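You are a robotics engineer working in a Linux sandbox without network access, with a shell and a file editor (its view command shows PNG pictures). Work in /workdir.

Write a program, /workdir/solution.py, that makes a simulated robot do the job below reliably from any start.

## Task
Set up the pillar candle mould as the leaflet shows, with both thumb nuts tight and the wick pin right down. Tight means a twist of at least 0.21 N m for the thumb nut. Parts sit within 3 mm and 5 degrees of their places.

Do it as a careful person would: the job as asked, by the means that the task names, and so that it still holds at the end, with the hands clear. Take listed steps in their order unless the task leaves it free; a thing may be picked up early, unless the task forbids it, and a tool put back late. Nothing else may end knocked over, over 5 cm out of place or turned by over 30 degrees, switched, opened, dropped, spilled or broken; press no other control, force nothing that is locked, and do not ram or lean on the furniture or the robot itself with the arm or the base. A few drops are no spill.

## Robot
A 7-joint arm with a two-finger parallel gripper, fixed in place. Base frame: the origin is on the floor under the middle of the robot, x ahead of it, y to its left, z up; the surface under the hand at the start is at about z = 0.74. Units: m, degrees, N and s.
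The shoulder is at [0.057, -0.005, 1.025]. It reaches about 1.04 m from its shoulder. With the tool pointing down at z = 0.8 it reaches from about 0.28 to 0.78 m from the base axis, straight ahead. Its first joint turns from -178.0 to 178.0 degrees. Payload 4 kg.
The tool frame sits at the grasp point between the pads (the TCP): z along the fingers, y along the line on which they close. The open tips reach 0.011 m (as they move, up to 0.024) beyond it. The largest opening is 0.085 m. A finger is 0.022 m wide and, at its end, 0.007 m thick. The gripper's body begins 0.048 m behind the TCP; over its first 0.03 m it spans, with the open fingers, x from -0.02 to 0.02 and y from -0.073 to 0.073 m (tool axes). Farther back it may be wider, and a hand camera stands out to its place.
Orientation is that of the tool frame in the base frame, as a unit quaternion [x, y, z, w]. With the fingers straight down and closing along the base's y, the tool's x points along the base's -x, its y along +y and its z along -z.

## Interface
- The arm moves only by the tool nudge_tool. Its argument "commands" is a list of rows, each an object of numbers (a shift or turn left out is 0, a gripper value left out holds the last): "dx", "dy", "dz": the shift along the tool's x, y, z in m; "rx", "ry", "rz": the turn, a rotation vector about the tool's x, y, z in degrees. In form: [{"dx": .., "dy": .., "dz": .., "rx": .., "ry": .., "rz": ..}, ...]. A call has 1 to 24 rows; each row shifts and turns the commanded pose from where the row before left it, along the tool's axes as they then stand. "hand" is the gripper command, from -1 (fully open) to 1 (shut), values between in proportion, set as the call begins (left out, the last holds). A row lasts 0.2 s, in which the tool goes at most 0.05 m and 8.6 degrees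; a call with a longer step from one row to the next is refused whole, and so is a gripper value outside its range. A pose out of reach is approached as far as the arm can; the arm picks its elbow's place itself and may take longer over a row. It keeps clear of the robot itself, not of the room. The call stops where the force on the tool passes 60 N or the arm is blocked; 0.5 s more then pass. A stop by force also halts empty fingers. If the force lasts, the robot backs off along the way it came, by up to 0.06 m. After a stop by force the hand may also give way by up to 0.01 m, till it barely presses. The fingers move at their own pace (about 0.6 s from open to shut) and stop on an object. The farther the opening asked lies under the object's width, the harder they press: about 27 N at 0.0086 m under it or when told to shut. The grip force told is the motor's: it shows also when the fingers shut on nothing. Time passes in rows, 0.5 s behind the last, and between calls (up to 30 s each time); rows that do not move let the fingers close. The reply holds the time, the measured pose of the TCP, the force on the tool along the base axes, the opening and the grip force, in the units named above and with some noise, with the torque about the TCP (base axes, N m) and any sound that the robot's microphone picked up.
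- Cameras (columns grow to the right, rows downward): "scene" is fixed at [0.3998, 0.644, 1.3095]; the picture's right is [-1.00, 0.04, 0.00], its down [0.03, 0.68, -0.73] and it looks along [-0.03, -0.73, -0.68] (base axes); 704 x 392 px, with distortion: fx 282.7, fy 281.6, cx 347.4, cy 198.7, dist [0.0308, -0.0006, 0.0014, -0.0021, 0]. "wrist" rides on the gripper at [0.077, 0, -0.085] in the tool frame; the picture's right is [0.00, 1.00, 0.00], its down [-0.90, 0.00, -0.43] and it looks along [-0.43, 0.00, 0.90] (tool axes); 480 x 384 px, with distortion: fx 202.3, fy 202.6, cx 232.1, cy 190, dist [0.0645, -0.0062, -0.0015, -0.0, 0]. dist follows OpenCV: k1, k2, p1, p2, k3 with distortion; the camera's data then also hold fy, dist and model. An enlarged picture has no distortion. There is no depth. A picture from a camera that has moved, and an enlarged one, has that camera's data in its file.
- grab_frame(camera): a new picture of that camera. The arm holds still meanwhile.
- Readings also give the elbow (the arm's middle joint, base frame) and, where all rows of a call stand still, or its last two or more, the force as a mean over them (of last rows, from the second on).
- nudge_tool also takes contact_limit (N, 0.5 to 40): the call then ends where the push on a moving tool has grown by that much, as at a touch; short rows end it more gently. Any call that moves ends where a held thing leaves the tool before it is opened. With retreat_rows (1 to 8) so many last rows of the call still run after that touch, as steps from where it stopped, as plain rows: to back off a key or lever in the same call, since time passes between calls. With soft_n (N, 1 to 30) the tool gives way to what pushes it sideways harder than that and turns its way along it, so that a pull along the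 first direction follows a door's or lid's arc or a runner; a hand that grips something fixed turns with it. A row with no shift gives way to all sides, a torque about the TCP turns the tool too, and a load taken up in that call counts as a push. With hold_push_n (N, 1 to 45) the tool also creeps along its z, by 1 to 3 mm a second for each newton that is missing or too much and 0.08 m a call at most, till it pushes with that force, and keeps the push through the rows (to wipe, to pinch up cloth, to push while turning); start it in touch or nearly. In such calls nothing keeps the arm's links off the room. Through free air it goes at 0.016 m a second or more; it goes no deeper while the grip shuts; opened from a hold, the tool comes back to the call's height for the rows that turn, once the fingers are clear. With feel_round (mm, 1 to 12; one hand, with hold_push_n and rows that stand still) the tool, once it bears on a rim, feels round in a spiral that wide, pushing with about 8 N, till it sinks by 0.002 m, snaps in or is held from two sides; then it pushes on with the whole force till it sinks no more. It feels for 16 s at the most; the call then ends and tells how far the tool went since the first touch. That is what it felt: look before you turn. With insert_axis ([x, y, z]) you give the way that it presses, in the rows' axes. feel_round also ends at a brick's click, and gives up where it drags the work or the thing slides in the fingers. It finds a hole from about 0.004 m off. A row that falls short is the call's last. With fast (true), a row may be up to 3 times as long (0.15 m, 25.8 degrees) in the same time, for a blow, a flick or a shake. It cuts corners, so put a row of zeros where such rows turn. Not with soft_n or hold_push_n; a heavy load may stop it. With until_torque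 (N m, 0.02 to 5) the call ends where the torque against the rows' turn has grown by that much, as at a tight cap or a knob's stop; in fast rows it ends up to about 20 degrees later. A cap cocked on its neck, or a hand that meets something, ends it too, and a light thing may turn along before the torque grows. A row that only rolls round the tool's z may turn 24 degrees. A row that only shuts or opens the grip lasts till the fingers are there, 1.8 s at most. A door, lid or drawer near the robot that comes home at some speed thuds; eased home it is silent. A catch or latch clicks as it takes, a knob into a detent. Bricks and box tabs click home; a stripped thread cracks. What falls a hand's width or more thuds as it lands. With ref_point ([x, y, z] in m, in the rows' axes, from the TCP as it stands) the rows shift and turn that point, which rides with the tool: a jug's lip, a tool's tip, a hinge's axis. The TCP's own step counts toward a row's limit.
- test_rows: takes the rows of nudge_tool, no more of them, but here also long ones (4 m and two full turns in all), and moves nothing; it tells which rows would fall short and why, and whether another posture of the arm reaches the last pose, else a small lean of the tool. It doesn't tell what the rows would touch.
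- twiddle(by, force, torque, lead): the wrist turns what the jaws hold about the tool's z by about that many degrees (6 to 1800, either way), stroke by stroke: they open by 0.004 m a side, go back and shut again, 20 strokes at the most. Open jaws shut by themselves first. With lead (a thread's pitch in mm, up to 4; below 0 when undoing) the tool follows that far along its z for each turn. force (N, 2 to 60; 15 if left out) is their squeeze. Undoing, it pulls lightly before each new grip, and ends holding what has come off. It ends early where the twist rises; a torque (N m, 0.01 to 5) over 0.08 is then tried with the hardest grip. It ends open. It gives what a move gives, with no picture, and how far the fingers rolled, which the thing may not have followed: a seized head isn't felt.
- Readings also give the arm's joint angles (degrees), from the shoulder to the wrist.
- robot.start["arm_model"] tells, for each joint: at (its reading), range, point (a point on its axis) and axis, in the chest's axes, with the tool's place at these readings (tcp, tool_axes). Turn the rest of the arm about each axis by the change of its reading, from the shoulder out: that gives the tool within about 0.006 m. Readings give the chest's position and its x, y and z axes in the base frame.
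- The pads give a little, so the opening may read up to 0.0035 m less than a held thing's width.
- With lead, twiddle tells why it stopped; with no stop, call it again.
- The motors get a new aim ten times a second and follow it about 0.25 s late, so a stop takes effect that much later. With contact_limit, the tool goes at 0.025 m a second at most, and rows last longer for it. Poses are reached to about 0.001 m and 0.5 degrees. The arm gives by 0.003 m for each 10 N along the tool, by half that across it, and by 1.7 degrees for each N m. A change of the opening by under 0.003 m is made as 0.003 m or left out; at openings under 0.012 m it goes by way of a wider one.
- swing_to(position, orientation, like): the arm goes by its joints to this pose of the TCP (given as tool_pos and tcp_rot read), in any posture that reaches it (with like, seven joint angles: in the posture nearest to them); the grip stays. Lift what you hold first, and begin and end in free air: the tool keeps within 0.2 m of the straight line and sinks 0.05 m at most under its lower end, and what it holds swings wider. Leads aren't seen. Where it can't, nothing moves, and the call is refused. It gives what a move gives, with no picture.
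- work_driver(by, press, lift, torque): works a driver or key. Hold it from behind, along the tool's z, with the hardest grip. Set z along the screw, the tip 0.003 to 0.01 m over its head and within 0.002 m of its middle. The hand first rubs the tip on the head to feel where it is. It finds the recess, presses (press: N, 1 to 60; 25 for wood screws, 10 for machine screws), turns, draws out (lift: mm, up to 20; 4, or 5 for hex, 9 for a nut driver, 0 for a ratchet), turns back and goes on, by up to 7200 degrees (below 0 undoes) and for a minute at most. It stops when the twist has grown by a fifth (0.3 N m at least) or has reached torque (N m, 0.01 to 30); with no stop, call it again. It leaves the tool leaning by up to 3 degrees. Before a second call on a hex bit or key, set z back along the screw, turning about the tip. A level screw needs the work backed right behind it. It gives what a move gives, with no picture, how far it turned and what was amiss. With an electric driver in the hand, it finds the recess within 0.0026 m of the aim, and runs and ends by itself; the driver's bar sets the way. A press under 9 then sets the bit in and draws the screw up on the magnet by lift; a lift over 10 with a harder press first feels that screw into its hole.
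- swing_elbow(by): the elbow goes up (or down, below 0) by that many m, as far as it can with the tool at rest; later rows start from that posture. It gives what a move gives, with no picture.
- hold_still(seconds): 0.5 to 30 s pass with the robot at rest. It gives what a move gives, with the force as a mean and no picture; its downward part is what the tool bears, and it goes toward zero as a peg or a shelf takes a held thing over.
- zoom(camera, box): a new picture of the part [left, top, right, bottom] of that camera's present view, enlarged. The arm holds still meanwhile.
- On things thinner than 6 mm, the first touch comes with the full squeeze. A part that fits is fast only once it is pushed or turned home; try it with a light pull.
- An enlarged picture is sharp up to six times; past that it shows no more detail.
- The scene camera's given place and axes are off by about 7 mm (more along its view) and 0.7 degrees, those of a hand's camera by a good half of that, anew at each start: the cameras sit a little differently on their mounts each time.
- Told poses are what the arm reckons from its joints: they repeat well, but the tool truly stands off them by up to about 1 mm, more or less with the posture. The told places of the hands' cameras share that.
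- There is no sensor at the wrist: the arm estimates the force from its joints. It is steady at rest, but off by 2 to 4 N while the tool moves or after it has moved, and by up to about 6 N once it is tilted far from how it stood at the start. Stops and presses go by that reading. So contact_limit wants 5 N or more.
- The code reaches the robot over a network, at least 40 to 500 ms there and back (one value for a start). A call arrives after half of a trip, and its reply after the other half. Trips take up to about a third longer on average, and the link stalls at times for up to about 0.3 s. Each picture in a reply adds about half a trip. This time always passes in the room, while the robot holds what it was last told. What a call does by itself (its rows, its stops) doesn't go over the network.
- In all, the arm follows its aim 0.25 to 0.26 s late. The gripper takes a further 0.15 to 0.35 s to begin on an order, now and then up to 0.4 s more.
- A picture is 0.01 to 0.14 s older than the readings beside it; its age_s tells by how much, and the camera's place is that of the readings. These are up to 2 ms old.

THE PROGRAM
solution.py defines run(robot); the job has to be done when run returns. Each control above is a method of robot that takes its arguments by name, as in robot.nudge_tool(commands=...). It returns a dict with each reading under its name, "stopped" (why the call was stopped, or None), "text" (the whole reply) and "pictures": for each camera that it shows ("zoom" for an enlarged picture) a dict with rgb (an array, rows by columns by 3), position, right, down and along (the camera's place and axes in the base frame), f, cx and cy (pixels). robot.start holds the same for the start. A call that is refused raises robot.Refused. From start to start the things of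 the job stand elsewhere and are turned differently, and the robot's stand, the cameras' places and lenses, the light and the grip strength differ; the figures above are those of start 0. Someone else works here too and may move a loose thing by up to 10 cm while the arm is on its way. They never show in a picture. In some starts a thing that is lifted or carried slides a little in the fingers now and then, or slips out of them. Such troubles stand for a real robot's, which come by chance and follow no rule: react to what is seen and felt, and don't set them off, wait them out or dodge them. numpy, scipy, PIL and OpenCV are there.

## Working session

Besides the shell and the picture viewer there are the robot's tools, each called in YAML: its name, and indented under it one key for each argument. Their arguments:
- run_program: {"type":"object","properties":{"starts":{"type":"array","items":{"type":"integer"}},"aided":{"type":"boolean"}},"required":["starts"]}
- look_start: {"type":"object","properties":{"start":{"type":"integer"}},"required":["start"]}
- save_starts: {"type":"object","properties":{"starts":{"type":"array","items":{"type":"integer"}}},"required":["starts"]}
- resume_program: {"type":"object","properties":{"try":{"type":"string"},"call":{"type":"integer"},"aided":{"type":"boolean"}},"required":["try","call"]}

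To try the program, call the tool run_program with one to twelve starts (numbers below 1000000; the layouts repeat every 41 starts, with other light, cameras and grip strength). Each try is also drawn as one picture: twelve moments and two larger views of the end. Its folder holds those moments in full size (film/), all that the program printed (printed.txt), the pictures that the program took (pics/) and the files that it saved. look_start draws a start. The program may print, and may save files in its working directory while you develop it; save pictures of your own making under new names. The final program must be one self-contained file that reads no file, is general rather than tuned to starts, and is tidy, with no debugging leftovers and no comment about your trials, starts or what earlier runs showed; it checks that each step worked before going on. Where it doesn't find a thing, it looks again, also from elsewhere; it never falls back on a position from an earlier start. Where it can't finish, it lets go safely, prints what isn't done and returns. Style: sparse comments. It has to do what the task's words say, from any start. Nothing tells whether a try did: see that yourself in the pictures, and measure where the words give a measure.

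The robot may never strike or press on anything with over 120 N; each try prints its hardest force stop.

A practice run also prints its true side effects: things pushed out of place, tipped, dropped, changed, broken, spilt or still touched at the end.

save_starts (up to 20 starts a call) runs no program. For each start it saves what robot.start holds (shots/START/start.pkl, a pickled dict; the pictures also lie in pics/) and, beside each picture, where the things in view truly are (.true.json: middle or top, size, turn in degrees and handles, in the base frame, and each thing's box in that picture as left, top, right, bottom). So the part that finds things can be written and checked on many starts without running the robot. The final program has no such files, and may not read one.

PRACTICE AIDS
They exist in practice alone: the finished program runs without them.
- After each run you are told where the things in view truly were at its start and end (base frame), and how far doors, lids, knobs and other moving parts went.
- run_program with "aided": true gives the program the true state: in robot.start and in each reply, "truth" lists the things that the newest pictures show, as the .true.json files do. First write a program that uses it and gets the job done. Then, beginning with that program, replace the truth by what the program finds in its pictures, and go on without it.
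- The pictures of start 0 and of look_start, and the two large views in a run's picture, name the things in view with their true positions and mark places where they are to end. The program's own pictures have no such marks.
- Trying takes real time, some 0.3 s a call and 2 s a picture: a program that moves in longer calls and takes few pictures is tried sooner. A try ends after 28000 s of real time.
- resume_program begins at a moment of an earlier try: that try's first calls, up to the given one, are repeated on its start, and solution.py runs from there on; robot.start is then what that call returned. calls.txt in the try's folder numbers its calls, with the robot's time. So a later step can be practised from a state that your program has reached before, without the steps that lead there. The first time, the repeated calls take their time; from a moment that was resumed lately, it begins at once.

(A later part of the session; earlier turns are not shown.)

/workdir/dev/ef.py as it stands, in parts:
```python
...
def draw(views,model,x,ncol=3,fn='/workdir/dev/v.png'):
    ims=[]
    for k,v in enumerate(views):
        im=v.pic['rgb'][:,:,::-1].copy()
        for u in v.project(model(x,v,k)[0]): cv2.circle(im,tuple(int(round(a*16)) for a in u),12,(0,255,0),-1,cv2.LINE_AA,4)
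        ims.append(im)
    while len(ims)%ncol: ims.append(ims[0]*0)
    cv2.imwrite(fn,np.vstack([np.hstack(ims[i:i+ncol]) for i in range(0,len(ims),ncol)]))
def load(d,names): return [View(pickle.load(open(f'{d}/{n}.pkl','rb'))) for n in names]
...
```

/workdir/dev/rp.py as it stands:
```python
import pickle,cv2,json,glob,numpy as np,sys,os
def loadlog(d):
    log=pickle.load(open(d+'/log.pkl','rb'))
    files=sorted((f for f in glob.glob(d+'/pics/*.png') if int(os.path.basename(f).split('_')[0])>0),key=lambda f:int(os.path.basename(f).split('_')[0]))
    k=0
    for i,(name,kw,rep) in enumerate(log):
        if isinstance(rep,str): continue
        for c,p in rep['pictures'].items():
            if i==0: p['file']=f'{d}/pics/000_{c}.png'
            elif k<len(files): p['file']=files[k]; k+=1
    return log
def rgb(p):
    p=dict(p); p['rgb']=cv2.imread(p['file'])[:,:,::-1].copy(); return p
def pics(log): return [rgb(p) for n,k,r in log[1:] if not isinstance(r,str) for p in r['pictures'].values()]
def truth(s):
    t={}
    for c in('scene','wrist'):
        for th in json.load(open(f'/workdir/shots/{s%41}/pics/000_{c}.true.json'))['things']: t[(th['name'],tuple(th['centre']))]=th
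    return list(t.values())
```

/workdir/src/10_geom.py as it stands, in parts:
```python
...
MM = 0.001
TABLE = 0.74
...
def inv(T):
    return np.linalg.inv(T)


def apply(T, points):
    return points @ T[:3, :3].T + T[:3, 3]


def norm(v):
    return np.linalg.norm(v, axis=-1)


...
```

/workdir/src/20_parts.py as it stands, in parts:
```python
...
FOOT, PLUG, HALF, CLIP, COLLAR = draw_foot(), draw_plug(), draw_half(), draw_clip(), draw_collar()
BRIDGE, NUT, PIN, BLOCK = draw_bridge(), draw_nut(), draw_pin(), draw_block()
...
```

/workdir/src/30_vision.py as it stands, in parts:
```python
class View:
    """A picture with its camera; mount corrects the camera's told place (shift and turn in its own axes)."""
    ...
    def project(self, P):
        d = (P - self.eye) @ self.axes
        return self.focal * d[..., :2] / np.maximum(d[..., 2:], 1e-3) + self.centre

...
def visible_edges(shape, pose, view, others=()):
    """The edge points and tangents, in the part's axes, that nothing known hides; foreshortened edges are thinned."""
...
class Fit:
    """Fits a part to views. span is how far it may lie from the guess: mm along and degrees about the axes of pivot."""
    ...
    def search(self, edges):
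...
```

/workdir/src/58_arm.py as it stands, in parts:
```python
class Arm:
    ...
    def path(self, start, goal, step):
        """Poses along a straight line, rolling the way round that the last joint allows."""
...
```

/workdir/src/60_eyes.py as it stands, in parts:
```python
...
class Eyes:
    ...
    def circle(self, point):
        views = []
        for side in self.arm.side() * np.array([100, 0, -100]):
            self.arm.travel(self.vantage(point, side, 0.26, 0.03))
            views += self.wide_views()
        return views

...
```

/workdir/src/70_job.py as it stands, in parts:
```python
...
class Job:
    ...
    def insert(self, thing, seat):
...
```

```bash
cd /workdir && cat > dev/calls.py <<'E'
import sys,pickle,numpy as np
from scipy.spatial.transform import Rotation as R
np.set_printoptions(precision=1,suppress=True,linewidth=200)
log=pickle.load(open(sys.argv[1]+'/log.pkl','rb')); a,b=map(int,sys.argv[2:4]); prev=None
def P(r):
    T=np.eye(4); T[:3,3]=r['tool_pos']; T[:3,:3]=R.from_quat(r['tcp_rot']).as_matrix(); return T
def six(T): return np.r_[T[:3,3]*1000,R.from_matrix(T[:3,:3]).as_rotvec(degrees=True)]
for i,(n,k,r) in enumerate(log):
    if isinstance(r,str):
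        if a<=i<=b: print(i,n,r)
        continue
    if 'tool_pos' not in r: continue
    if a<=i<=b and n!='zoom':
        C=np.eye(4)
        for row in k.get('commands',[]):
            D=np.eye(4); D[:3,3]=[row.get(x,0) for x in('dx','dy','dz')]; D[:3,:3]=R.from_rotvec([row.get(x,0) for x in('rx','ry','rz')],degrees=True).as_matrix(); C=C@D
        print(i,n[:5],len(k.get('commands',[])),{x:y for x,y in k.items() if x!='commands'},'cmd',six(C),'got',six(np.linalg.inv(prev)@P(r)),'F',np.array(r['force']),(r['stopped'] or '')[:20])
    prev=P(r)
E
python3 dev/calls.py runs/014_start1 146 162;python3 dev/calls.py runs/014_start4 303 315; python3 dev/calls.py runs/014_start8 179 191
```

```text
148 nudge 2 {} cmd [-0.4  0.2 47.9 -0.9 -0.5 -0.2] got [-1.2  0.5 48.3 -0.9 -0.6 -0.6] F [0.8 0.4 1.1] 
150 nudge 1 {} cmd [ 0.3 -0.2  4.5 -0.5  0.  -0.1] got [ 0.9 -0.8  5.  -0.4 -0.3 -0. ] F [ 1.2 -0.2 -0.8] 
151 nudge 1 {} cmd [-0.1  0.1  1.1 -0.   0.1  0. ] got [-0.3  0.9  1.2 -0.2  0.6  0.1] F [ 0.8 -0.3  0.1] 
152 nudge 1 {} cmd [ 0.1 -0.4  1.2  0.  -0.1  0. ] got [ 0.3 -1.1  0.8  0.  -0.   0. ] F [ 1.3 -0.6 -0.2] 
153 nudge 1 {} cmd [-0.1  0.2 -0.   0.  -0.1  0. ] got [ 0.1  0.1 -0.1  0.2 -0.6 -0.1] F [ 1.  -1.  -0.3] 
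154 nudge 1 {} cmd [-0.2  0.2 -0.  -0.   0.1  0. ] got [-0.5  1.   0.2  0.   0.  -0. ] F [ 0.9 -0.7 -0.7] 
155 nudge 1 {} cmd [ 0.1 -0.4 -0.1 -0.   0.1  0. ] got [ 0.1 -1.  -0.1 -0.2  0.6  0.1] F [ 1.6 -0.7 -1.1] 
156 nudge 24 {'contact_limit': 8} cmd [ 0.4 -1.1 47.   0.  -0.   0. ] got [-0.6  0.2 48.3  0.1 -0.1 -0. ] F [-0.2  0.6  0.5] 
157 nudge 21 {'contact_limit': 8} cmd [ 0.4 -1.  41.1  0.  -0.   0. ] got [ 0.1 -0.3 36.6 -0.  -0.  -0. ] F [ 1.3 -0.3  0.9] stopped in row 21: t
158 nudge 7 {'contact_limit': 12} cmd [ 1.  -2.   6.1  0.1 -0.2  0. ] got [ 0.2  0.1  0.   0.1 -0.1 -0.1] F [ 0.2 -2.1 10.9] 
159 nudge 1 {'contact_limit': 40} cmd [-0.   0.1 -2.7 -0.  -0.   0. ] got [ 0.1 -0.2 -0.  -0.3  0.   0.2] F [ 1.8 -2.6  7.3] 
160 nudge 1 {'contact_limit': 40} cmd [-0.   0.  -1.6 -0.  -0.   0. ] got [ 0.   0.1  0.   0.   0.  -0. ] F [ 1.8 -1.6  3.8] 
161 nudge 1 {'hand': 0.24705882352941178} cmd [0. 0. 0. 0. 0. 0.] got [ 0.2 -1.2  2.   0.2 -0.4 -0. ] F [ 0.9 -0.5 -0.3] 
162 nudge 5 {} cmd [ -0.3   1.2 -40.    0.    0.   -0. ] got [ -0.6   0.5 -39.9   0.    0.   -0. ] F [1.2 0.5 0.1] 
303 nudge 2 {} cmd [ 2.7  2.1 48.5  1.  -0.6 -0.3] got [ 2.7  1.3 49.   1.  -0.8 -0.4] F [ 0.3  0.7 -0.7] 
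305 nudge 1 {} cmd [ 0.5  0.4  4.6  0.2 -0.2  0.1] got [0.5 1.  4.6 0.  0.  0. ] F [ 0.3  0.9 -0.4] 
306 nudge 1 {} cmd [-0.  -0.1  1.4  0.1 -0.   0.1] got [0.1 0.2 1.2 0.  0.  0. ] F [ 0.   1.  -0.6] 
307 nudge 1 {} cmd [-0.1 -0.2  1.5  0.1 -0.   0.1] got [-0.1 -0.4  2.7  0.4 -0.2  0.4] F [-0.6  1.1 -0.2] 
308 nudge 24 {'contact_limit': 8} cmd [ 0.6  0.9 47.9 -0.   0.  -0. ] got [-0.   0.1 47.3 -0.   0.1 -0. ] F [0.5 1.2 1. ] 
309 nudge 20 {'contact_limit': 8} cmd [ 0.5  0.7 39.9 -0.   0.  -0. ] got [ 0.3 -0.4 36.6 -0.1 -0.   0. ] F [-2.5  0.3  5.3] 
310 nudge 4 {'contact_limit': 12} cmd [ 0.  0.  3.  0. -0.  0.] got [ 0.1  0.1 -0.  -0.   0.   0. ] F [-4.   0.   9.1] 
311 nudge 1 {'contact_limit': 40} cmd [-0.  -0.  -2.1  0.  -0.   0. ] got [ 0.1  0.1 -0.   0.  -0.   0. ] F [-3.   0.3  6.5] 
312 nudge 1 {'contact_limit': 40} cmd [-0.  -0.  -1.3  0.  -0.   0. ] got [ 0.1  0.1 -0.   0.  -0.  -0. ] F [-2.6  0.4  5.3] 
313 nudge 1 {'contact_limit': 40} cmd [-0. -0. -1.  0. -0.  0.] got [ 0.  0. -0.  0. -0.  0.] F [-2.1  0.4  4. ] 
314 nudge 1 {'hand': 0.24705882352941178} cmd [0. 0. 0. 0. 0. 0.] got [-0.4 -0.3  1.8  0.  -0.   0. ] F [-0.9  0.2  0.5] 
315 nudge 5 {} cmd [ -0.6  -0.7 -40.    0.   -0.    0. ] got [ -0.8  -0.1 -40.4  -0.    0.    0. ] F [ 0.   0.5 -1.1] 
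179 nudge 2 {} cmd [-0.3 -0.  48.1  0.5 -0.3 -0. ] got [-0.7 -0.3 46.8  0.4 -0.2 -0.1] F [-1.6  0.8  0.1] 
181 nudge 1 {} cmd [-0.1  0.4  4.8  0.1  0.2  0.2] got [-0.5 -0.1  5.7  0.  -0.2  0. ] F [-1.  -0.2  0.7] 
182 nudge 1 {} cmd [0.4 0.3 1.4 0.  0.1 0.1] got [ 0.9  0.6  0.7 -0.   0.1  0.6] F [-0.7  0.3 -0.2] 
183 nudge 1 {} cmd [-0.1 -0.   1.7  0.   0.1 -0.1] got [-0.2  0.   2.3  0.  -0.   0. ] F [-0.2  0.2  0.9] 
184 nudge 24 {'contact_limit': 8} cmd [-0.2  0.6 47.   0.   0.  -0.1] got [ 0.1  0.2 48.2  0.3  0.4 -0. ] F [-0.4  0.   1.4] 
185 nudge 21 {'contact_limit': 8} cmd [-0.2  0.5 41.1  0.   0.  -0. ] got [-0.3 -0.4 36.3 -0.1 -0.  -0. ] F [-3.2  1.   8. ] 
186 nudge 4 {'contact_limit': 12} cmd [-0.  0.  3. -0.  0. -0.] got [ 0.2 -0.2  0.1 -0.1 -0.  -0. ] F [-4.6  0.6 12.1] 
187 nudge 1 {'contact_limit': 40} cmd [ 0. -0. -3. -0.  0. -0.] got [0.1 0.  0.  0.1 0.  0. ] F [-3.2  0.9  8.2] 
188 nudge 1 {'contact_limit': 40} cmd [ 0.  -0.  -1.9 -0.   0.  -0. ] got [-0.   0.1 -0.   0.  -0.   0. ] F [-2.5  1.3  5.4] 
189 nudge 1 {'contact_limit': 40} cmd [ 0. -0. -1. -0.  0. -0.] got [ 0. -0.  0.  0. -0.  0.] F [-1.9  1.6  4.1] 
190 nudge 1 {'hand': 0.24705882352941178} cmd [0. 0. 0. 0. 0. 0.] got [ 0.1  0.   2.2  0.  -0.   0. ] F [-2.2  1.7  0.4] 
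191 nudge 5 {} cmd [  0.4  -0.6 -40.    0.   -0.    0. ] got [  0.1  -0.4 -40.4   0.1   0.    0. ] F [-0.2  0.3 -1.7] 
```

```bash
cd /workdir && cat > dev/quant.py <<'E'
import sys,pickle,numpy as np,glob
from scipy.spatial.transform import Rotation as R
np.set_printoptions(precision=2,suppress=True,linewidth=200)
def P(r):
    T=np.eye(4); T[:3,3]=r['tool_pos']; T[:3,:3]=R.from_quat(r['tcp_rot']).as_matrix(); return T
def six(T): return np.r_[T[:3,3]*1000,R.from_matrix(T[:3,:3]).as_rotvec(degrees=True)]
logs=[pickle.load(open(d+'/log.pkl','rb')) for d in sys.argv[1:]]
for nd,nr in((9,9),(4,9),(4,2),(4,1),(5,9)):
  for gain in (0,0.2,0.35,0.5):
    E=[];E2=[]
    for log in logs:
        aim=P(log[0][2])
        for n,k,r in log[1:]:
            if isinstance(r,str) or 'tool_pos' not in r or n=='zoom': continue
            if n!='nudge_tool' or r['stopped'] or 'hold_push_n' in k or 'out of reach' in r['text']: aim=P(r); continue
            for row in k['commands']:
                D=np.eye(4); D[:3,3]=np.round([row.get(x,0) for x in('dx','dy','dz')],nd); D[:3,:3]=R.from_rotvec(np.round([row.get(x,0) for x in('rx','ry','rz')],nr),degrees=True).as_matrix(); aim=aim@D
            m=six(np.linalg.inv(aim)@P(r))
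            if abs(r['force'][2])<3: (E2 if 'contact_limit' in k else E).append(m)
            if 'contact_limit' not in k:
                D=np.eye(4); D[:3,3]=gain*m[:3]/1000; D[:3,:3]=R.from_rotvec(gain*m[3:],degrees=True).as_matrix(); aim=aim@D
    print(nd,nr,gain,np.sqrt((np.array(E)**2).mean(0)),np.sqrt((np.array(E2)**2).mean(0)))
E
python3 dev/quant.py runs/014_start{1,2,4,8} runs/010_start0; sed -n '156,158p' runs/014_start1/calls.txt | cut -c1-400
```

```text
9 9 0 [1.01 1.37 2.13 0.21 0.24 0.35] [1.47 1.52 2.22 0.24 0.25 0.34]
9 9 0.2 [0.47 0.5  0.97 0.15 0.17 0.19] [1.21 0.96 0.88 0.19 0.18 0.19]
9 9 0.35 [0.45 0.47 0.89 0.15 0.17 0.18] [1.22 0.96 0.79 0.19 0.18 0.18]
9 9 0.5 [0.45 0.47 0.87 0.15 0.17 0.18] [1.21 0.96 0.77 0.19 0.19 0.17]
4 9 0 [0.86 1.16 2.14 0.21 0.24 0.35] [1.46 1.31 2.19 0.24 0.25 0.34]
4 9 0.2 [0.42 0.46 0.94 0.15 0.17 0.19] [1.22 0.93 0.75 0.19 0.18 0.19]
4 9 0.35 [0.42 0.45 0.87 0.15 0.17 0.18] [1.22 0.93 0.68 0.19 0.18 0.18]
4 9 0.5 [0.43 0.46 0.86 0.15 0.17 0.18] [1.21 0.93 0.66 0.19 0.19 0.17]
4 2 0 [0.81 1.06 2.16 0.2  0.22 0.32] [1.42 1.25 2.18 0.23 0.24 0.32]
4 2 0.2 [0.42 0.45 0.94 0.15 0.17 0.19] [1.21 0.93 0.75 0.19 0.18 0.18]
4 2 0.35 [0.42 0.44 0.87 0.15 0.17 0.18] [1.22 0.93 0.68 0.19 0.18 0.17]
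4 2 0.5 [0.43 0.46 0.86 0.15 0.17 0.18] [1.21 0.93 0.66 0.19 0.19 0.17]
4 1 0 [1.6  1.88 2.55 0.37 0.41 1.04] [1.98 1.89 2.45 0.34 0.35 0.95]
4 1 0.2 [0.55 0.61 0.97 0.19 0.2  0.31] [1.26 0.96 0.77 0.17 0.15 0.26]
4 1 0.35 [0.49 0.57 0.89 0.18 0.19 0.26] [1.23 0.94 0.69 0.16 0.14 0.2 ]
4 1 0.5 [0.47 0.56 0.87 0.18 0.18 0.24] [1.22 0.94 0.67 0.16 0.15 0.18]
5 9 0 [1.03 1.4  2.16 0.21 0.24 0.35] [1.48 1.56 2.24 0.24 0.25 0.34]
5 9 0.2 [0.47 0.5  0.97 0.15 0.17 0.19] [1.21 0.96 0.87 0.19 0.18 0.19]
5 9 0.35 [0.45 0.47 0.89 0.15 0.17 0.18] [1.22 0.96 0.78 0.19 0.18 0.18]
5 9 0.5 [0.45 0.48 0.87 0.15 0.17 0.18] [1.21 0.96 0.76 0.19 0.19 0.17]
156 214.5 s nudge_tool
157 219.6 s nudge_tool
158 221.5 s nudge_tool
```

```bash
cd /workdir && cat > dev/quant2.py <<'E'
import sys,pickle,numpy as np,glob
from scipy.spatial.transform import Rotation as R
np.set_printoptions(precision=1,suppress=True,linewidth=200)
def P(r):
    T=np.eye(4); T[:3,3]=r['tool_pos']; T[:3,:3]=R.from_quat(r['tcp_rot']).as_matrix(); return T
def six(T): return np.r_[T[:3,3]*1000,R.from_matrix(T[:3,:3]).as_rotvec(degrees=True)]
log=pickle.load(open(sys.argv[1]+'/log.pkl','rb'))
aim=P(log[0][2])
for i,(n,k,r) in enumerate(log[:int(sys.argv[3])]):
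    if i==0 or isinstance(r,str) or 'tool_pos' not in r or n=='zoom': continue
    if n!='nudge_tool' or r['stopped'] or 'hold_push_n' in k or 'out of reach' in r['text']:
        aim=P(r)
        if i>int(sys.argv[2]): print(i,'reset',n,r['stopped'])
        continue
    a0=aim
    for row in k['commands']:
        D=np.eye(4); D[:3,3]=np.round([row.get(x,0) for x in('dx','dy','dz')],4); D[:3,:3]=R.from_rotvec(np.round([row.get(x,0) for x in('rx','ry','rz')],2),degrees=True).as_matrix(); aim=aim@D
    m=six(np.linalg.inv(aim)@P(r))
    if i>int(sys.argv[2]): print(i,len(k['commands']),{x:round(y,2) for x,y in k.items() if x!='commands'},'cmd',six(np.linalg.inv(a0)@aim).round(),'miss',m,'w',round(r['gripper_width']*1000))
E
python3 dev/quant2.py runs/014_start1 30 160
```

```text
31 9 {} cmd [ 74.  19.  49.  -0.  -0. -70.] miss [ 0.9 -0.2  0.8 -0.4  0.1  0.2] w 85
33 1 {'hand': -0.46} cmd [-0.  0.  0.  0.  0.  0.] miss [ 0.9 -0.7  0.8 -0.4  0.1  0.4] w 62
34 20 {} cmd [267. 143.  24.  -0.  -0. 154.] miss [ 0.2 -1.   0.   0.4 -0.   0.7] w 62
36 9 {} cmd [ -0.   1. 128.  -0.  -0.  -0.] miss [-0.2 -1.2  0.2  0.4 -0.1  0.6] w 62
38 1 {} cmd [ 0. -0.  5. -0.  0. -0.] miss [ 0.8 -1.1  0.2  0.2  0.4  0.1] w 62
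39 3 {'contact_limit': 8} cmd [-0. -0.  9.  0. -0.  0.] miss [-0.2 -0.9  0.5  0.2  0.1  0.3] w 62
40 1 {'hand': 1.0} cmd [-0.  0.  0.  0.  0. -0.] miss [ 0.5 -1.5 -0.4  0.4  0.1  0.3] w 46
41 2 {} cmd [ -0.   0. -10.   0.   0.  -0.] miss [ 0.  -1.1 -0.2  0.3  0.1  0.3] w 46
42 18 {} cmd [ 161.  240. -147.    0.    0.   73.] miss [ 0.5  0.7  0.6  0.2 -0.3  0.2] w 46
46 3 {} cmd [  1.  -0. 120.   0.   0.   0.] miss [-0.2  1.4  1.3  0.2 -0.4  0.1] w 46
49 1 {} cmd [ 1. -0.  4. -0.  0.  0.] miss [-0.2  0.5  1.1  0.2 -0.   0. ] w 46
50 1 {} cmd [-0.  0.  1. -0. -0.  0.] miss [-0.5  0.4  0.6  0.2  0.  -0.1] w 46
51 1 {} cmd [ 0.  0.  2. -0. -0.  0.] miss [-0.4  0.   1.2 -0.  -0.2  0.4] w 46
52 1 {} cmd [ 0.  0. -0.  0.  0. -0.] miss [-0.4 -0.2  1.2 -0.1 -0.3  0.5] w 46
53 1 {} cmd [-0.  0. -0.  0.  0. -0.] miss [-0.4  0.7  1.1  0.1  0.1  0. ] w 46
54 1 {} cmd [-0. -0.  0. -0. -0.  0.] miss [-0.4  1.1  1.1  0.1  0.1  0.1] w 46
55 8 {'contact_limit': 8} cmd [-0. -0. 14. -0. -0.  0.] miss [-1.1  0.3 -1.6  0.5  0.1  0.1] w 46
56 1 {'hand': -0.46} cmd [-0.  0.  0.  0.  0.  0.] miss [-1.2  0.5 -1.5  0.4  0.   0. ] w 62
57 5 {} cmd [  0.   0. -40.   0.   0.   0.] miss [-0.5  0.5  0.4  0.4  0.   0. ] w 62
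59 12 {} cmd [ -1.   1.  12.  -0.  -1. -15.] miss [-0.2  0.9  1.4  0.2 -0.1  0.2] w 62
60 1 {'hand': 0.53} cmd [-0.  0.  0. -0. -0. -0.] miss [-0.3  0.9  1.   0.2 -0.1  0.2] w 20
61 1 {} cmd [-0. -0.  8. -0.  0. -0.] miss [-0.6  0.7  1.   0.2 -0.2  0.3] w 20
62 24 {'contact_limit': 25} cmd [-0.  0. 24.  0.  0.  0.] miss [  0.6  -1.2 -13.    0.2   0.1   0.4] w 21
63 reset nudge_tool stopped in row 1: the force on the tool changed by as much as was asked; the commanded pose now lies on the row's line, as far along as the tool got
64 1 {} cmd [-1.  2. -3. -0. -0. -0.] miss [-0.6  0.3  2.   0.  -0.4 -0.3] w 20
65 1 {} cmd [  0.  -0. -15.  -0.   0.   0.] miss [-0.1  0.3  2.   0.1 -0.   0.1] w 20
66 6 {} cmd [  -0.    0. -104.    0.    0.   -0.] miss [ 0.   0.3  1.5  0.1 -0.2  0.1] w 20
67 1 {'hand': 0.48} cmd [-0.  0.  0.  0.  0. -0.] miss [ 0.   0.3  1.5  0.1 -0.2  0.1] w 20
68 6 {} cmd [-229.  -66.    0.   -0.    0.  -34.] miss [ 0.4  1.7 -0.   0.  -0.1 -0.2] w 20
70 5 {} cmd [-1. -0. 70.  0. -0.  0.] miss [-0.9  0.4  0.1 -0.  -0.1  0.1] w 20
72 1 {} cmd [ 1.  0.  5.  0. -0. -0.] miss [-0.2  0.6  0.5 -0.2 -0.  -0.2] w 20
73 8 {'contact_limit': 8} cmd [ 0. -0. 24.  0.  0.  0.] miss [-0.6  1.   0.6 -0.2 -0.  -0.2] w 20
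74 1 {'hand': 1.0} cmd [ 0.  0.  0.  0.  0. -0.] miss [-0.7  0.8  0.3 -0.1 -0.  -0.2] w 6
75 2 {} cmd [ -0.   0. -10.   0.   0.  -0.] miss [-0.5  0.6  0.3 -0.2 -0.  -0.2] w 6
76 16 {} cmd [ 176.  196. -147.    0.    0.  -56.] miss [-0.3  0.7  1.6  0.3 -0.1  0.1] w 6
79 2 {} cmd [-1. -0. 49. -0.  0.  2.] miss [-0.4  0.3  1.4  0.3  0.1 -0.2] w 6
81 1 {} cmd [ 2.  2.  5.  0. -0.  1.] miss [-0.3  0.1  1.2  0.2  0.1 -0.5] w 6
82 18 {'contact_limit': 8} cmd [-0. -0. 68.  0. -0.  0.] miss [-1.  -0.1  2.1  0.2  0.1 -0.1] w 6
83 1 {} cmd [-2. -2.  4.  0.  0.  0.] miss [ 0.3 -0.3  1.6  0.1  0.  -0.1] w 6
84 1 {} cmd [-0.  0.  1.  0. -0. -0.] miss [-0.1 -0.3  1.7  0.1  0.5  0.1] w 6
85 1 {} cmd [ 0.  0.  1.  0. -0. -0.] miss [-0.1  0.1  0.9  0.4  0.6 -0.1] w 6
86 1 {} cmd [ 0. -0.  0. -0. -0.  0.] miss [-0.2  0.1  0.7  0.2  0.6  0. ] w 6
87 2 {'contact_limit': 8} cmd [-0.  0.  3. -0. -0. -0.] miss [0.2 0.5 1.  0.2 0.3 0.2] w 6
88 1 {} cmd [ 0.  0.  0. -0.  0. -0.] miss [0.2 0.5 0.6 0.2 0.3 0.2] w 6
89 1 {} cmd [-0. -0.  2.  0.  0. -0.] miss [0.5 0.7 0.8 0.1 0.2 0.3] w 6
90 1 {} cmd [-0. -0.  1.  0.  0. -0.] miss [ 0.   0.3  1.  -0.   0.7  0.1] w 6
91 1 {} cmd [ 0.  0.  0.  0. -0.  0.] miss [-0.2  0.2  1.  -0.1  0.8  0.1] w 6
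92 1 {} cmd [ 0.  0.  0.  0. -0.  0.] miss [-0.1  0.6  1.2  0.3  0.5  0.2] w 6
93 2 {'contact_limit': 8} cmd [ 0.  0.  4. -0.  0. -0.] miss [ 0.4  0.8 -2.5  0.3  0.3 -0.1] w 6
94 4 {'contact_limit': 12} cmd [ 0.  0.  3. -0. -0.  0.] miss [ 0.7  0.7 -5.3  0.3  0.2 -0.1] w 6
95 1 {'contact_limit': 40} cmd [ 0. -0. -3. -0. -0.  0.] miss [ 0.6  0.6 -2.   0.3  0.2 -0.4] w 6
96 1 {'contact_limit': 40} cmd [ 0.  0. -2. -0. -0.  0.] miss [ 0.5  0.6 -0.3  0.2  0.3 -0.2] w 6
97 1 {'hand': 0.48} cmd [ 0. -0. -0. -0. -0.  0.] miss [ 0.4  0.6 -0.3  0.3  0.3 -0.1] w 22
98 5 {} cmd [  0.   0. -40.  -0.  -0.   0.] miss [-1.1  0.   1.7  0.1 -0.1 -0.1] w 22
100 3 {} cmd [  0.   0. -40.  -0.  -0.   0.] miss [-0.9  0.3  1.5  0.   0.  -0.1] w 22
101 1 {'hand': 0.48} cmd [ 0.  0.  0. -0. -0.  0.] miss [-1.   0.4  2.3  0.1 -0.1 -0.1] w 22
102 8 {} cmd [  57. -183.   -1.    0.    0.   58.] miss [-0.1  0.8  1.4  0.1 -0.4 -0. ] w 22
104 5 {} cmd [-1.  0. 70.  0.  0.  0.] miss [-1.1  0.   0.3 -0.1 -0.1 -0.1] w 22
106 1 {} cmd [ 1.  1.  5.  0. -0.  0.] miss [-0.9  0.7  1.1 -0.2 -0.1 -0.2] w 22
107 8 {'contact_limit': 8} cmd [-0. -0. 23.  0.  0. -0.] miss [-0.8  0.1  1.1 -0.3 -0.1 -0.2] w 22
108 1 {'hand': 1.0} cmd [ 0. -0.  0. -0.  0.  0.] miss [-0.8  0.3  1.1  0.2  0.  -0.2] w 6
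109 2 {} cmd [  0.  -0. -10.  -0.   0.   0.] miss [-0.8  0.4  0.3  0.4  0.1 -0.2] w 6
110 16 {} cmd [  82.  118. -147.   -0.   -0.  -61.] miss [-0.7  0.3  1.   0.1 -0.1  0. ] w 6
113 2 {} cmd [ 1.  1. 49.  0.  0. -2.] miss [-0.7 -0.4  1.   0.3  0.1 -0.1] w 6
115 1 {} cmd [-2. -2.  6.  0. -0. -0.] miss [-0.2  0.2  1.1  0.4  0.2  0. ] w 6
116 18 {'contact_limit': 8} cmd [ 0.  0. 68. -0.  0.  0.] miss [-0.6  0.1  1.3  0.1 -0.1  0.2] w 6
117 1 {} cmd [ 2.  2.  4. -0.  0.  0.] miss [-0.  -0.   1.5  0.1 -0.1  0.2] w 6
118 1 {} cmd [-0. -0.  2.  0.  0. -0.] miss [ 0.1 -0.   1.4  0.1 -0.1  0.3] w 6
119 1 {} cmd [-0.  0.  2.  0.  0. -0.] miss [ 0.  -0.1  1.1  0.2 -0.2 -0.3] w 6
120 2 {'contact_limit': 8} cmd [ 0.  0.  3. -0.  0.  0.] miss [-0.5 -0.4  1.3  0.2 -0.3 -0.4] w 6
121 1 {} cmd [ 0.  0.  0. -0.  0.  0.] miss [-0.4 -0.4  1.   0.2 -0.3 -0.4] w 6
122 1 {} cmd [ 0.  0.  2. -0.  0.  0.] miss [-0.8 -0.5  0.7  0.3  0.1 -0. ] w 6
123 1 {} cmd [ 0.  0.  2. -0. -0. -0.] miss [-0.9 -0.5  0.8  0.3 -0.2  0.2] w 6
124 reset nudge_tool stopped in row 3: the force on the tool changed by as much as was asked; the commanded pose now lies on the row's line, as far along as the tool got
125 reset nudge_tool stopped in row 7: the force on the tool changed by as much as was asked; the commanded pose now lies on the row's line, as far along as the tool got
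126 1 {'hand': 0.48} cmd [ 0. -0.  0. -0. -0. -0.] miss [-0.   0.   0.1 -0.  -0.  -0. ] w 22
127 5 {} cmd [  0.  -0. -40.  -0.  -0.  -0.] miss [-0.7  0.4 -0.2 -0.   0.1 -0. ] w 22
129 4 {} cmd [-61.  22. -39.  -0.  -0.   3.] miss [-1.3  0.3  0.5  0.1  0.3 -0.1] w 22
132 1 {} cmd [ 1.  3. -0. -0. -0. -3.] miss [-0.4  0.1  1.   0.1  0.4  0.2] w 22
135 1 {'hand': 0.25} cmd [ 0.  0.  0.  0. -0. -0.] miss [-0.4  0.1  1.   0.2  0.3 -0.4] w 32
136 5 {} cmd [-15. 185.   0.  -0.  -0.  19.] miss [-0.5  1.6  0.2  0.4  0.2  0. ] w 32
138 6 {} cmd [-0. -0. 90. -0. -0. -1.] miss [-0.1  0.4  0.4  0.3  0.2 -0.1] w 32
140 1 {} cmd [ 0.  0.  5. -0. -0. -0.] miss [-0.1  0.7  0.7  0.4  0.3  0. ] w 32
141 6 {'contact_limit': 8} cmd [ 0.  0. 17. -0.  0.  0.] miss [0.2 0.6 0.8 0.4 0.3 0. ] w 32
142 1 {'hand': 1.0} cmd [ 0.  0.  0. -0. -0.  0.] miss [ 0.3  0.7  0.8  0.1 -0.   0. ] w 18
143 2 {} cmd [  0.   0. -10.  -0.  -0.   0.] miss [-0.1  0.3  0.3  0.1 -0.1  0. ] w 18
144 16 {} cmd [  38. -237. -146.   -0.    0.  -59.] miss [-0.9  0.2 -0.1 -0.1  0.3  0.2] w 18
148 2 {} cmd [-0.  0. 48. -1. -0. -0.] miss [-1.4  0.7  0.2 -0.1  0.2 -0.2] w 18
150 1 {} cmd [ 0. -0.  5. -0. -0. -0.] miss [-0.8  0.1  0.7  0.  -0.1 -0.1] w 18
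151 1 {} cmd [-0.  0.  1. -0.  0.  0.] miss [-1.   0.9  0.8 -0.2  0.4 -0.1] w 18
152 1 {} cmd [ 0. -0.  1.  0. -0.  0.] miss [-0.8  0.2  0.4 -0.2  0.5 -0.1] w 18
153 1 {} cmd [-0.  0.  0.  0. -0.  0.] miss [-0.6  0.   0.3 -0.1 -0.  -0.2] w 18
154 1 {} cmd [-0.  0.  0. -0.  0.  0.] miss [-0.9  0.9  0.5 -0.  -0.1 -0.2] w 18
155 1 {} cmd [ 0. -0. -0. -0.  0.  0.] miss [-0.9  0.2  0.5 -0.2  0.4 -0.2] w 18
156 24 {'contact_limit': 8} cmd [-0.  0. 48. -0.  0. -0.] miss [-1.2  0.6  0.8 -0.1  0.3 -0.2] w 18
157 reset nudge_tool stopped in row 21: the force on the tool changed by as much as was asked; the commanded pose now lies on the row's line, as far along as the tool got
158 7 {'contact_limit': 12} cmd [ 1. -2.  6.  0. -0.  0.] miss [-0.5  2.2 -6.3  0.   0.1 -0.1] w 18
159 1 {'contact_limit': 40} cmd [ 0.  0. -3. -0.  0. -0.] miss [-0.4  1.8 -3.6 -0.3  0.1  0.1] w 18
```

```bash
cd /workdir && python3 - <<'E'
import pickle,glob,re,collections
C=collections.Counter()
for d in glob.glob('runs/*/log.pkl'):
    try: log=pickle.load(open(d,'rb'))
    except Exception: continue
    for n,k,r in log:
        if isinstance(r,str): C[(n,'REFUSED '+re.sub(r'[-\d.]+','#',r)[:150])]+=1; continue
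        for l in r.get('text','').split('\n'):
            if re.match(r'(time_s|tool_pos|tcp_rot|force|torque|gripper_width|finger_force|joint angles|elbow|joints allow|chest|Picture|picture)',l): continue
            C[(n,re.sub(r'-?\d[\d.]*','#',l)[:260])]+=1
for k,v in sorted(C.items()): print(v,k)
log=pickle.load(open('runs/014_start2/log.pkl','rb')); print({k:v for k,v in log[-2][2].items() if k!='text'})
E
```

```text
39 ('hold_still', 'mean force: [#, #, #]')
1 ('nudge_tool', 'REFUSED row # steps farther than a row can; nothing moved')
216 ('nudge_tool', 'mean force: [#, #, #]')
1 ('nudge_tool', 'out of reach, approached as far as the arm can: row # (row #: joint # at its end (# is at the shoulder); short by # m and # degrees)')
29 ('nudge_tool', "stopped in row #: the force on the tool changed by as much as was asked; the commanded pose now lies on the row's line, as far along as the tool got")
2 ('nudge_tool', 'stopped in row #: the held thing left the tool; the commanded pose is now the measured one')
6 ('nudge_tool', 'the tool went since the first touch: [#, #, #]')
3 ('start', '# times; it has an f, cx and cy of its own')
33 ('twiddle', 'fingers rolled: #')
33 ('twiddle', 'mean force: [#, #, #]')
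11 ('twiddle', 'stopped: the twist at the wrist rose to the torque asked for')
33 ('twiddle', 'strokes: #')
897 ('zoom', '# times; it has an f, cx and cy of its own')
{'stopped': None, 'time_s': 290.0, 'tool_pos': [0.5292, -0.0922, 0.9278], 'tcp_rot': [0.931, -0.137, -0.334, -0.051], 'force': [1.0, 0.6, 0.4], 'torque': [0.06, 0.01, 0.18], 'gripper_width': 0.018, 'finger_force': 33.0, 'joint angles': [-12.8, 60.6, 0.5, 41.4, -3.2, 117.5, -4.1], 'elbow': [0.4159, -0.0871, 1.2318], 'out of reach, approached as far as the arm can': 'row 6 (row 6: joint 6 at its end (1 is at the shoulder); short by 0.004 m and 1.0 degrees)', "joints allow a turn about the tool's z of": [170.0, -190.0], 'chest position': [0.0, 0.0002, 1.0247], 'chest axes': [[1.0, 0.0, 0.0], [0.0, 1.0, 0.0], [0.0, 0.0, 1.0]], 'pictures': {}}
```

```bash
cd /workdir && cat > dev/quant.py <<'E'
import sys,pickle,numpy as np,glob,re
from scipy.spatial.transform import Rotation as R
np.set_printoptions(precision=2,suppress=True,linewidth=200)
def P(r):
    T=np.eye(4); T[:3,3]=r['tool_pos']; T[:3,:3]=R.from_quat(r['tcp_rot']).as_matrix(); return T
def six(T): return np.r_[T[:3,3]*1000,R.from_matrix(T[:3,:3]).as_rotvec(degrees=True)]
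def tw(m):
    D=np.eye(4); D[:3,3]=m[:3]/1000; D[:3,:3]=R.from_rotvec(m[3:],degrees=True).as_matrix(); return D
logs=[pickle.load(open(d+'/log.pkl','rb')) for d in sys.argv[1:]]
for line in (0,1):
  for cap in (3,6,12,1000):
    E=[];E2=[];E3=[];W=[]
    for log in logs:
        aim=P(log[0][2]); cnt=1; since=99
        for n,k,r in log[1:]:
            if isinstance(r,str) or 'tool_pos' not in r or n=='zoom': continue
            st=r['stopped'] or ''
            if n!='nudge_tool' or (st and not(line and 'line' in st)) or 'hold_push_n' in k or 'out of reach' in r['text']: aim=P(r); cnt=1; since=0; continue
            rows=k['commands']; last=int(re.search(r'row (\d+)',st)[1]) if st else len(rows)
            for row in rows[:last]:
                a0=aim; aim=aim@tw(np.r_[np.round([row.get(x,0) for x in('dx','dy','dz')],4)*1000,np.round([row.get(x,0) for x in('rx','ry','rz')],2)])
            if st:
                w=aim[:3,3]-a0[:3,3]; w/=np.linalg.norm(w)+1e-9; aim=aim.copy(); aim[:3,3]+=w*((P(r)[:3,3]-aim[:3,3])@w); since=0; cnt=min(cnt,2); continue
            m=six(np.linalg.inv(aim)@P(r))
            if np.linalg.norm(r['force'])<3.5 and abs(m[2])<2.5:
                since+=1
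                (E3 if since<4 else E2 if 'contact_limit' in k else E).append(m)
                if 'contact_limit' not in k: cnt=min(cnt+1,cap); aim=aim@tw(m/cnt)
    print(line,cap,*[np.sqrt((np.array(e)**2).mean(0)) for e in(E,E2,E3)],np.array(E).mean(0))
E
python3 dev/quant.py runs/014_start{1,2,4,8} runs/010_start0
```

```text
0 3 [0.41 0.4  0.53 0.15 0.15 0.17] [0.33 0.33 0.41 0.15 0.13 0.17] [0.43 0.53 0.64 0.14 0.2  0.15] [-0.01 -0.    0.04  0.   -0.01 -0.  ]
0 6 [0.41 0.4  0.51 0.16 0.15 0.17] [0.33 0.34 0.42 0.17 0.14 0.18] [0.43 0.53 0.64 0.14 0.2  0.15] [-0.01 -0.    0.06  0.   -0.01 -0.  ]
0 12 [0.42 0.39 0.5  0.16 0.15 0.17] [0.35 0.34 0.44 0.17 0.15 0.18] [0.43 0.53 0.64 0.14 0.2  0.15] [-0.02 -0.    0.07  0.   -0.01 -0.  ]
0 1000 [0.43 0.39 0.51 0.16 0.15 0.17] [0.37 0.34 0.55 0.18 0.15 0.18] [0.43 0.53 0.64 0.14 0.2  0.15] [-0.02  0.    0.09  0.   -0.01 -0.  ]
1 3 [0.41 0.4  0.53 0.15 0.15 0.17] [0.33 0.33 0.41 0.15 0.13 0.17] [0.45 0.52 0.65 0.15 0.21 0.2 ] [-0.   -0.01  0.04  0.   -0.01 -0.  ]
1 6 [0.41 0.39 0.5  0.16 0.15 0.17] [0.33 0.33 0.43 0.17 0.14 0.18] [0.45 0.52 0.65 0.15 0.21 0.2 ] [-0.   -0.01  0.06  0.   -0.01 -0.  ]
1 12 [0.42 0.39 0.5  0.16 0.15 0.17] [0.34 0.33 0.45 0.17 0.14 0.18] [0.45 0.52 0.65 0.15 0.21 0.2 ] [-0.01 -0.02  0.08  0.   -0.01 -0.  ]
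1 1000 [0.43 0.39 0.52 0.16 0.15 0.17] [0.37 0.34 0.55 0.18 0.15 0.18] [0.45 0.52 0.65 0.15 0.21 0.2 ] [-0.01 -0.01  0.1   0.   -0.01 -0.  ]
```

```bash
cd /workdir && cat > dev/ft.py <<'E'
import sys; sys.path.insert(0,'/workdir/dev')
from det import *
SH={s.name:s for s in (FOOT,PLUG,HALF,CLIP,COLLAR,BRIDGE,NUT,PIN,BLOCK)}
def fits(dirs,shape=None,by=None):
    for d in dirs:
        for f in pickle.load(open(d+'/fits.pkl','rb')):
            if shape in(None,f['shape']) and (by is None or set(by)&set(f['by'])):
                f['V']=[View(rgb(p),T,w,m) for p,T,w,m in f['views']]; f['O']=[(SH[n],T) for n,T in f['others']]; f['d']=d
                f['sp']=np.r_[f['span'][:3]/MM,np.degrees(f['span'][3:])]
                yield f
def six(T): return np.r_[T[:3,3]*1000,Rotation.from_matrix(T[:3,:3]).as_rotvec(degrees=True)].round(1)
def tune(draw,dims,cases,steps=(0.5,0.25,0.12)):
    def score(d):
        s=draw(**d); return np.mean([Fit(s,P,V,span,O).quality for P,V,span,O in cases])
    best=score(dims); print('first',round(best,3))
    for st in steps:
        for rep in range(3):
            ch=False
            for k in dims:
                for sg in(-1,1):
                    d=dict(dims); d[k]+=sg*st; q=score(d)
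                    if q>best+1e-3: best,dims,ch=q,d,True
            if not ch: break
        print(round(best,3),{k:round(v,2) for k,v in dims.items()},flush=True)
    return dims
E
cat > dev/t1.py <<'E'
from ft import *
D=glob.glob('/workdir/runs/014_*')
F=[f for f in fits(D,'plug',['reach_for']) if abs(f['pose'][2,3]-TABLE)<1e-3]
ims=[]
for f in F[1::2]:
    v=f['V'][0]; im=cv2.resize(v.image[:,:,::-1].astype(np.uint8),None,fx=2,fy=2,interpolation=cv2.INTER_CUBIC)
    for u in v.project(apply(f['pose'],visible_edges(PLUG,f['pose'],v)[0])): cv2.circle(im,tuple(int(round((a*2+0.5)*16)) for a in u),14,(0,255,0),-1,cv2.LINE_AA,4)
    ims.append(im)
cv2.imwrite('/workdir/dev/v.png',np.vstack([np.hstack(ims[:2]),np.hstack(ims[2:4])]))
E
cd dev && python3 t1.py
```

```text
[ WARN:0@0.154] global loadsave.cpp:275 findDecoder imread_('runs/014_start1/pics/040_zoom.png'): can't open/read file: check file path/integrity
Traceback (most recent call last):
  File "/workdir/dev/t1.py", line 3, in <module>
    F=[f for f in fits(D,'plug',['reach_for']) if abs(f['pose'][2,3]-TABLE)<1e-3]
                  ~~~~^^^^^^^^^^^^^^^^^^^^^^^^
  File "/workdir/dev/ft.py", line 8, in fits
    f['V']=[View(rgb(p),T,w,m) for p,T,w,m in f['views']]; f['O']=[(SH[n],T) for n,T in f['others']]; f['d']=d
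                 ~~~^^^
  File "/workdir/dev/rp.py", line 13, in rgb
    p=dict(p); p['rgb']=cv2.imread(p['file'])[:,:,::-1].copy(); return p
                        ~~~~~~~~~~~~~~~~~~~~~^^^^^^^^^^
TypeError: 'NoneType' object is not subscriptable
```

View /workdir/dev/v.png

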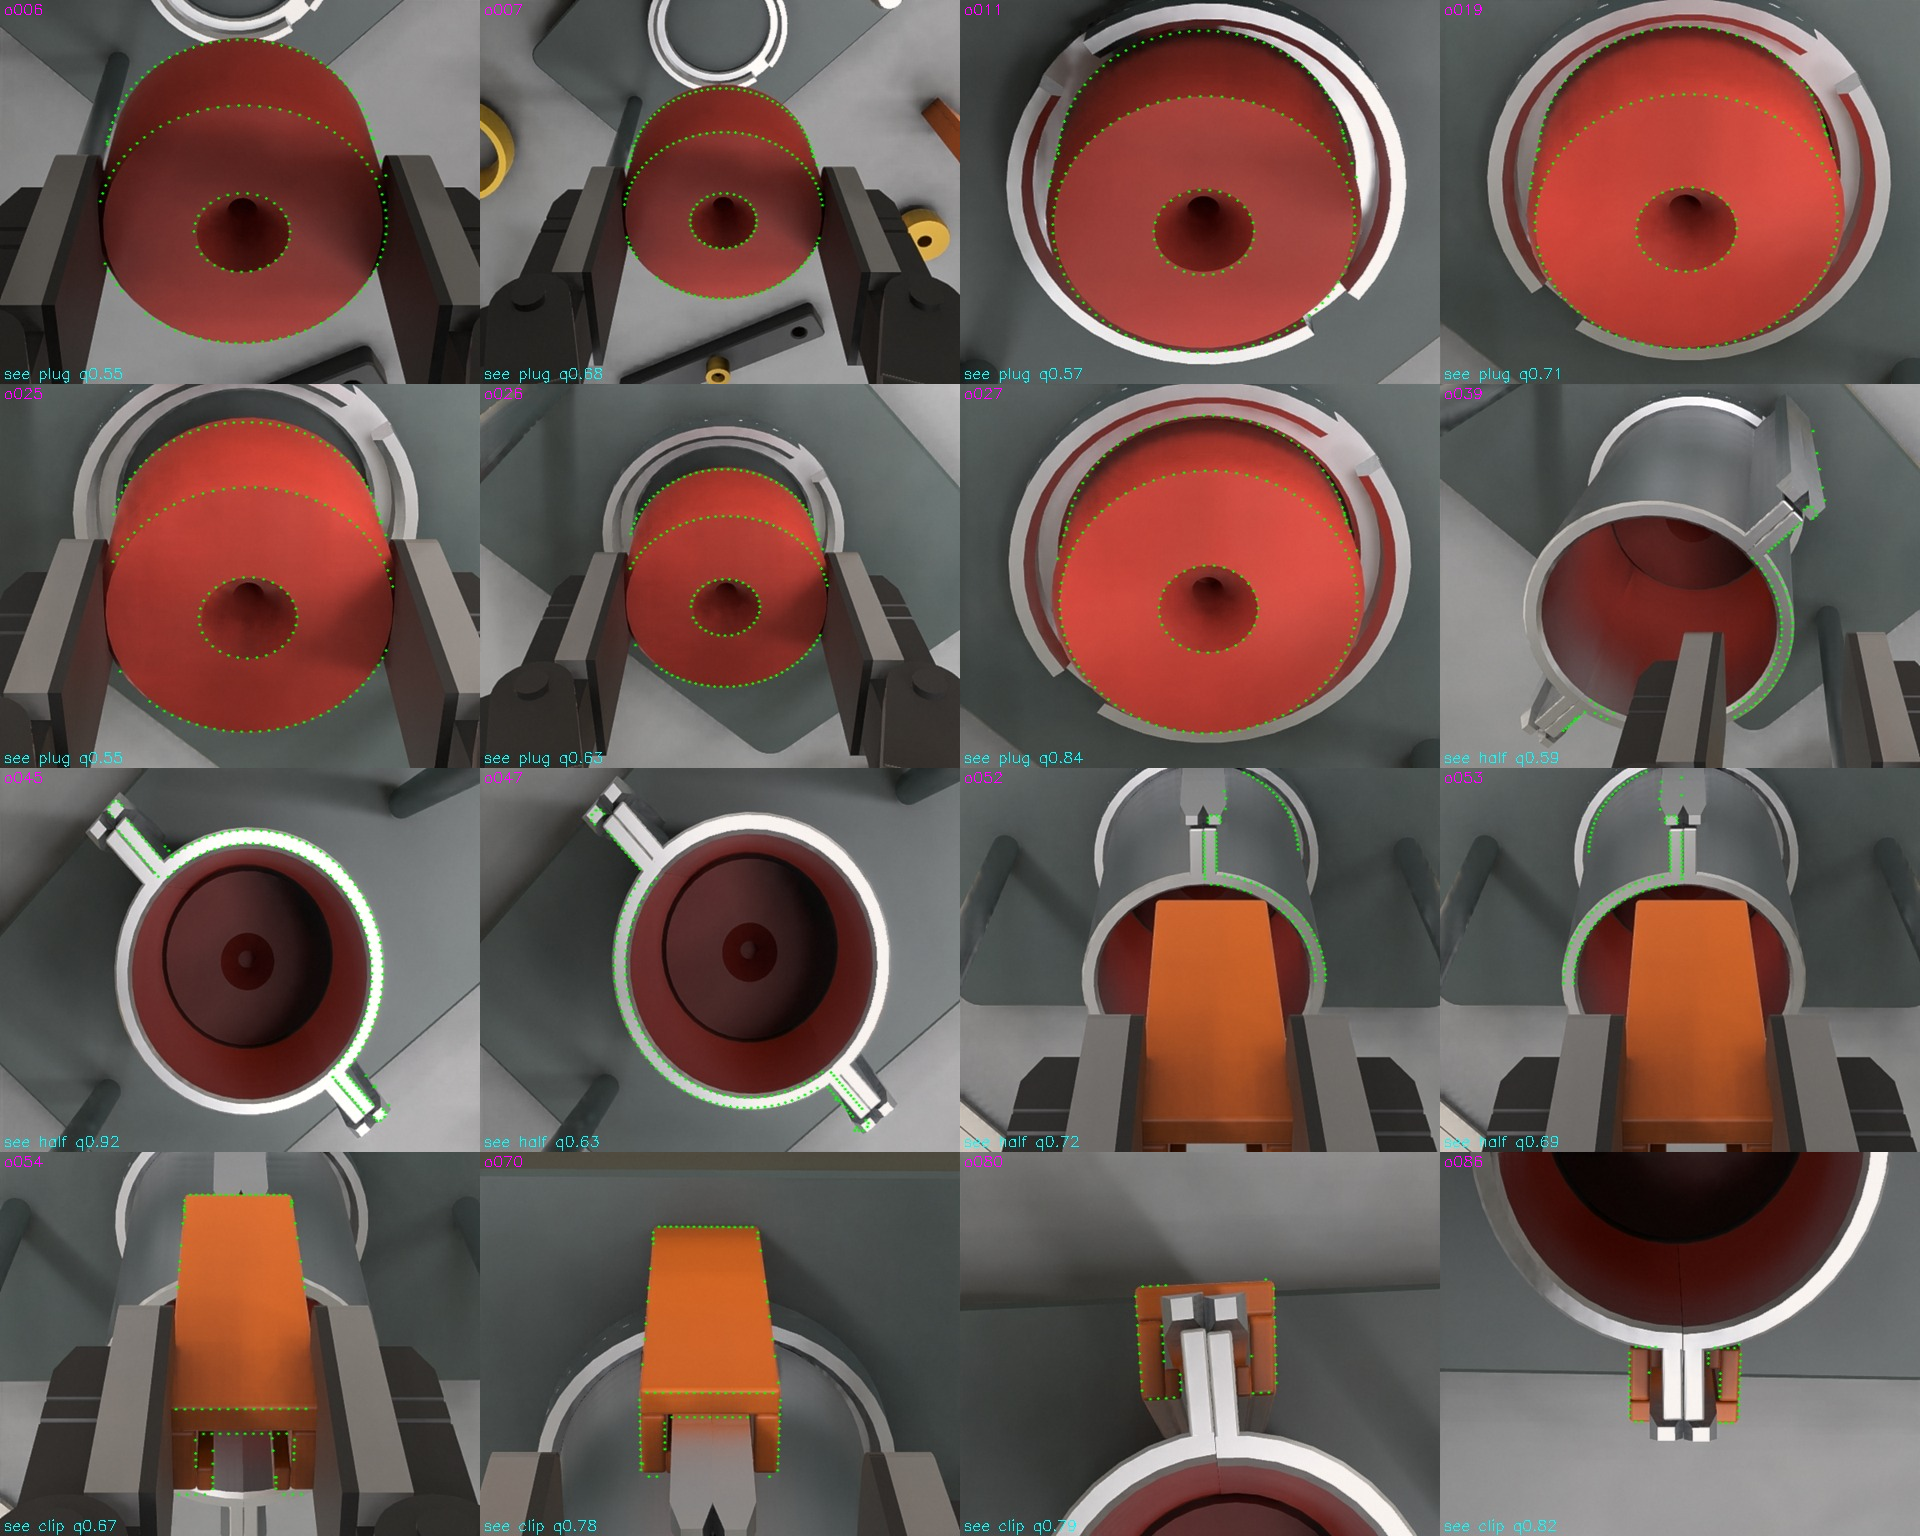

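```bash
cd /workdir && python3 dev/t1.py
```

```text
(no output)
```

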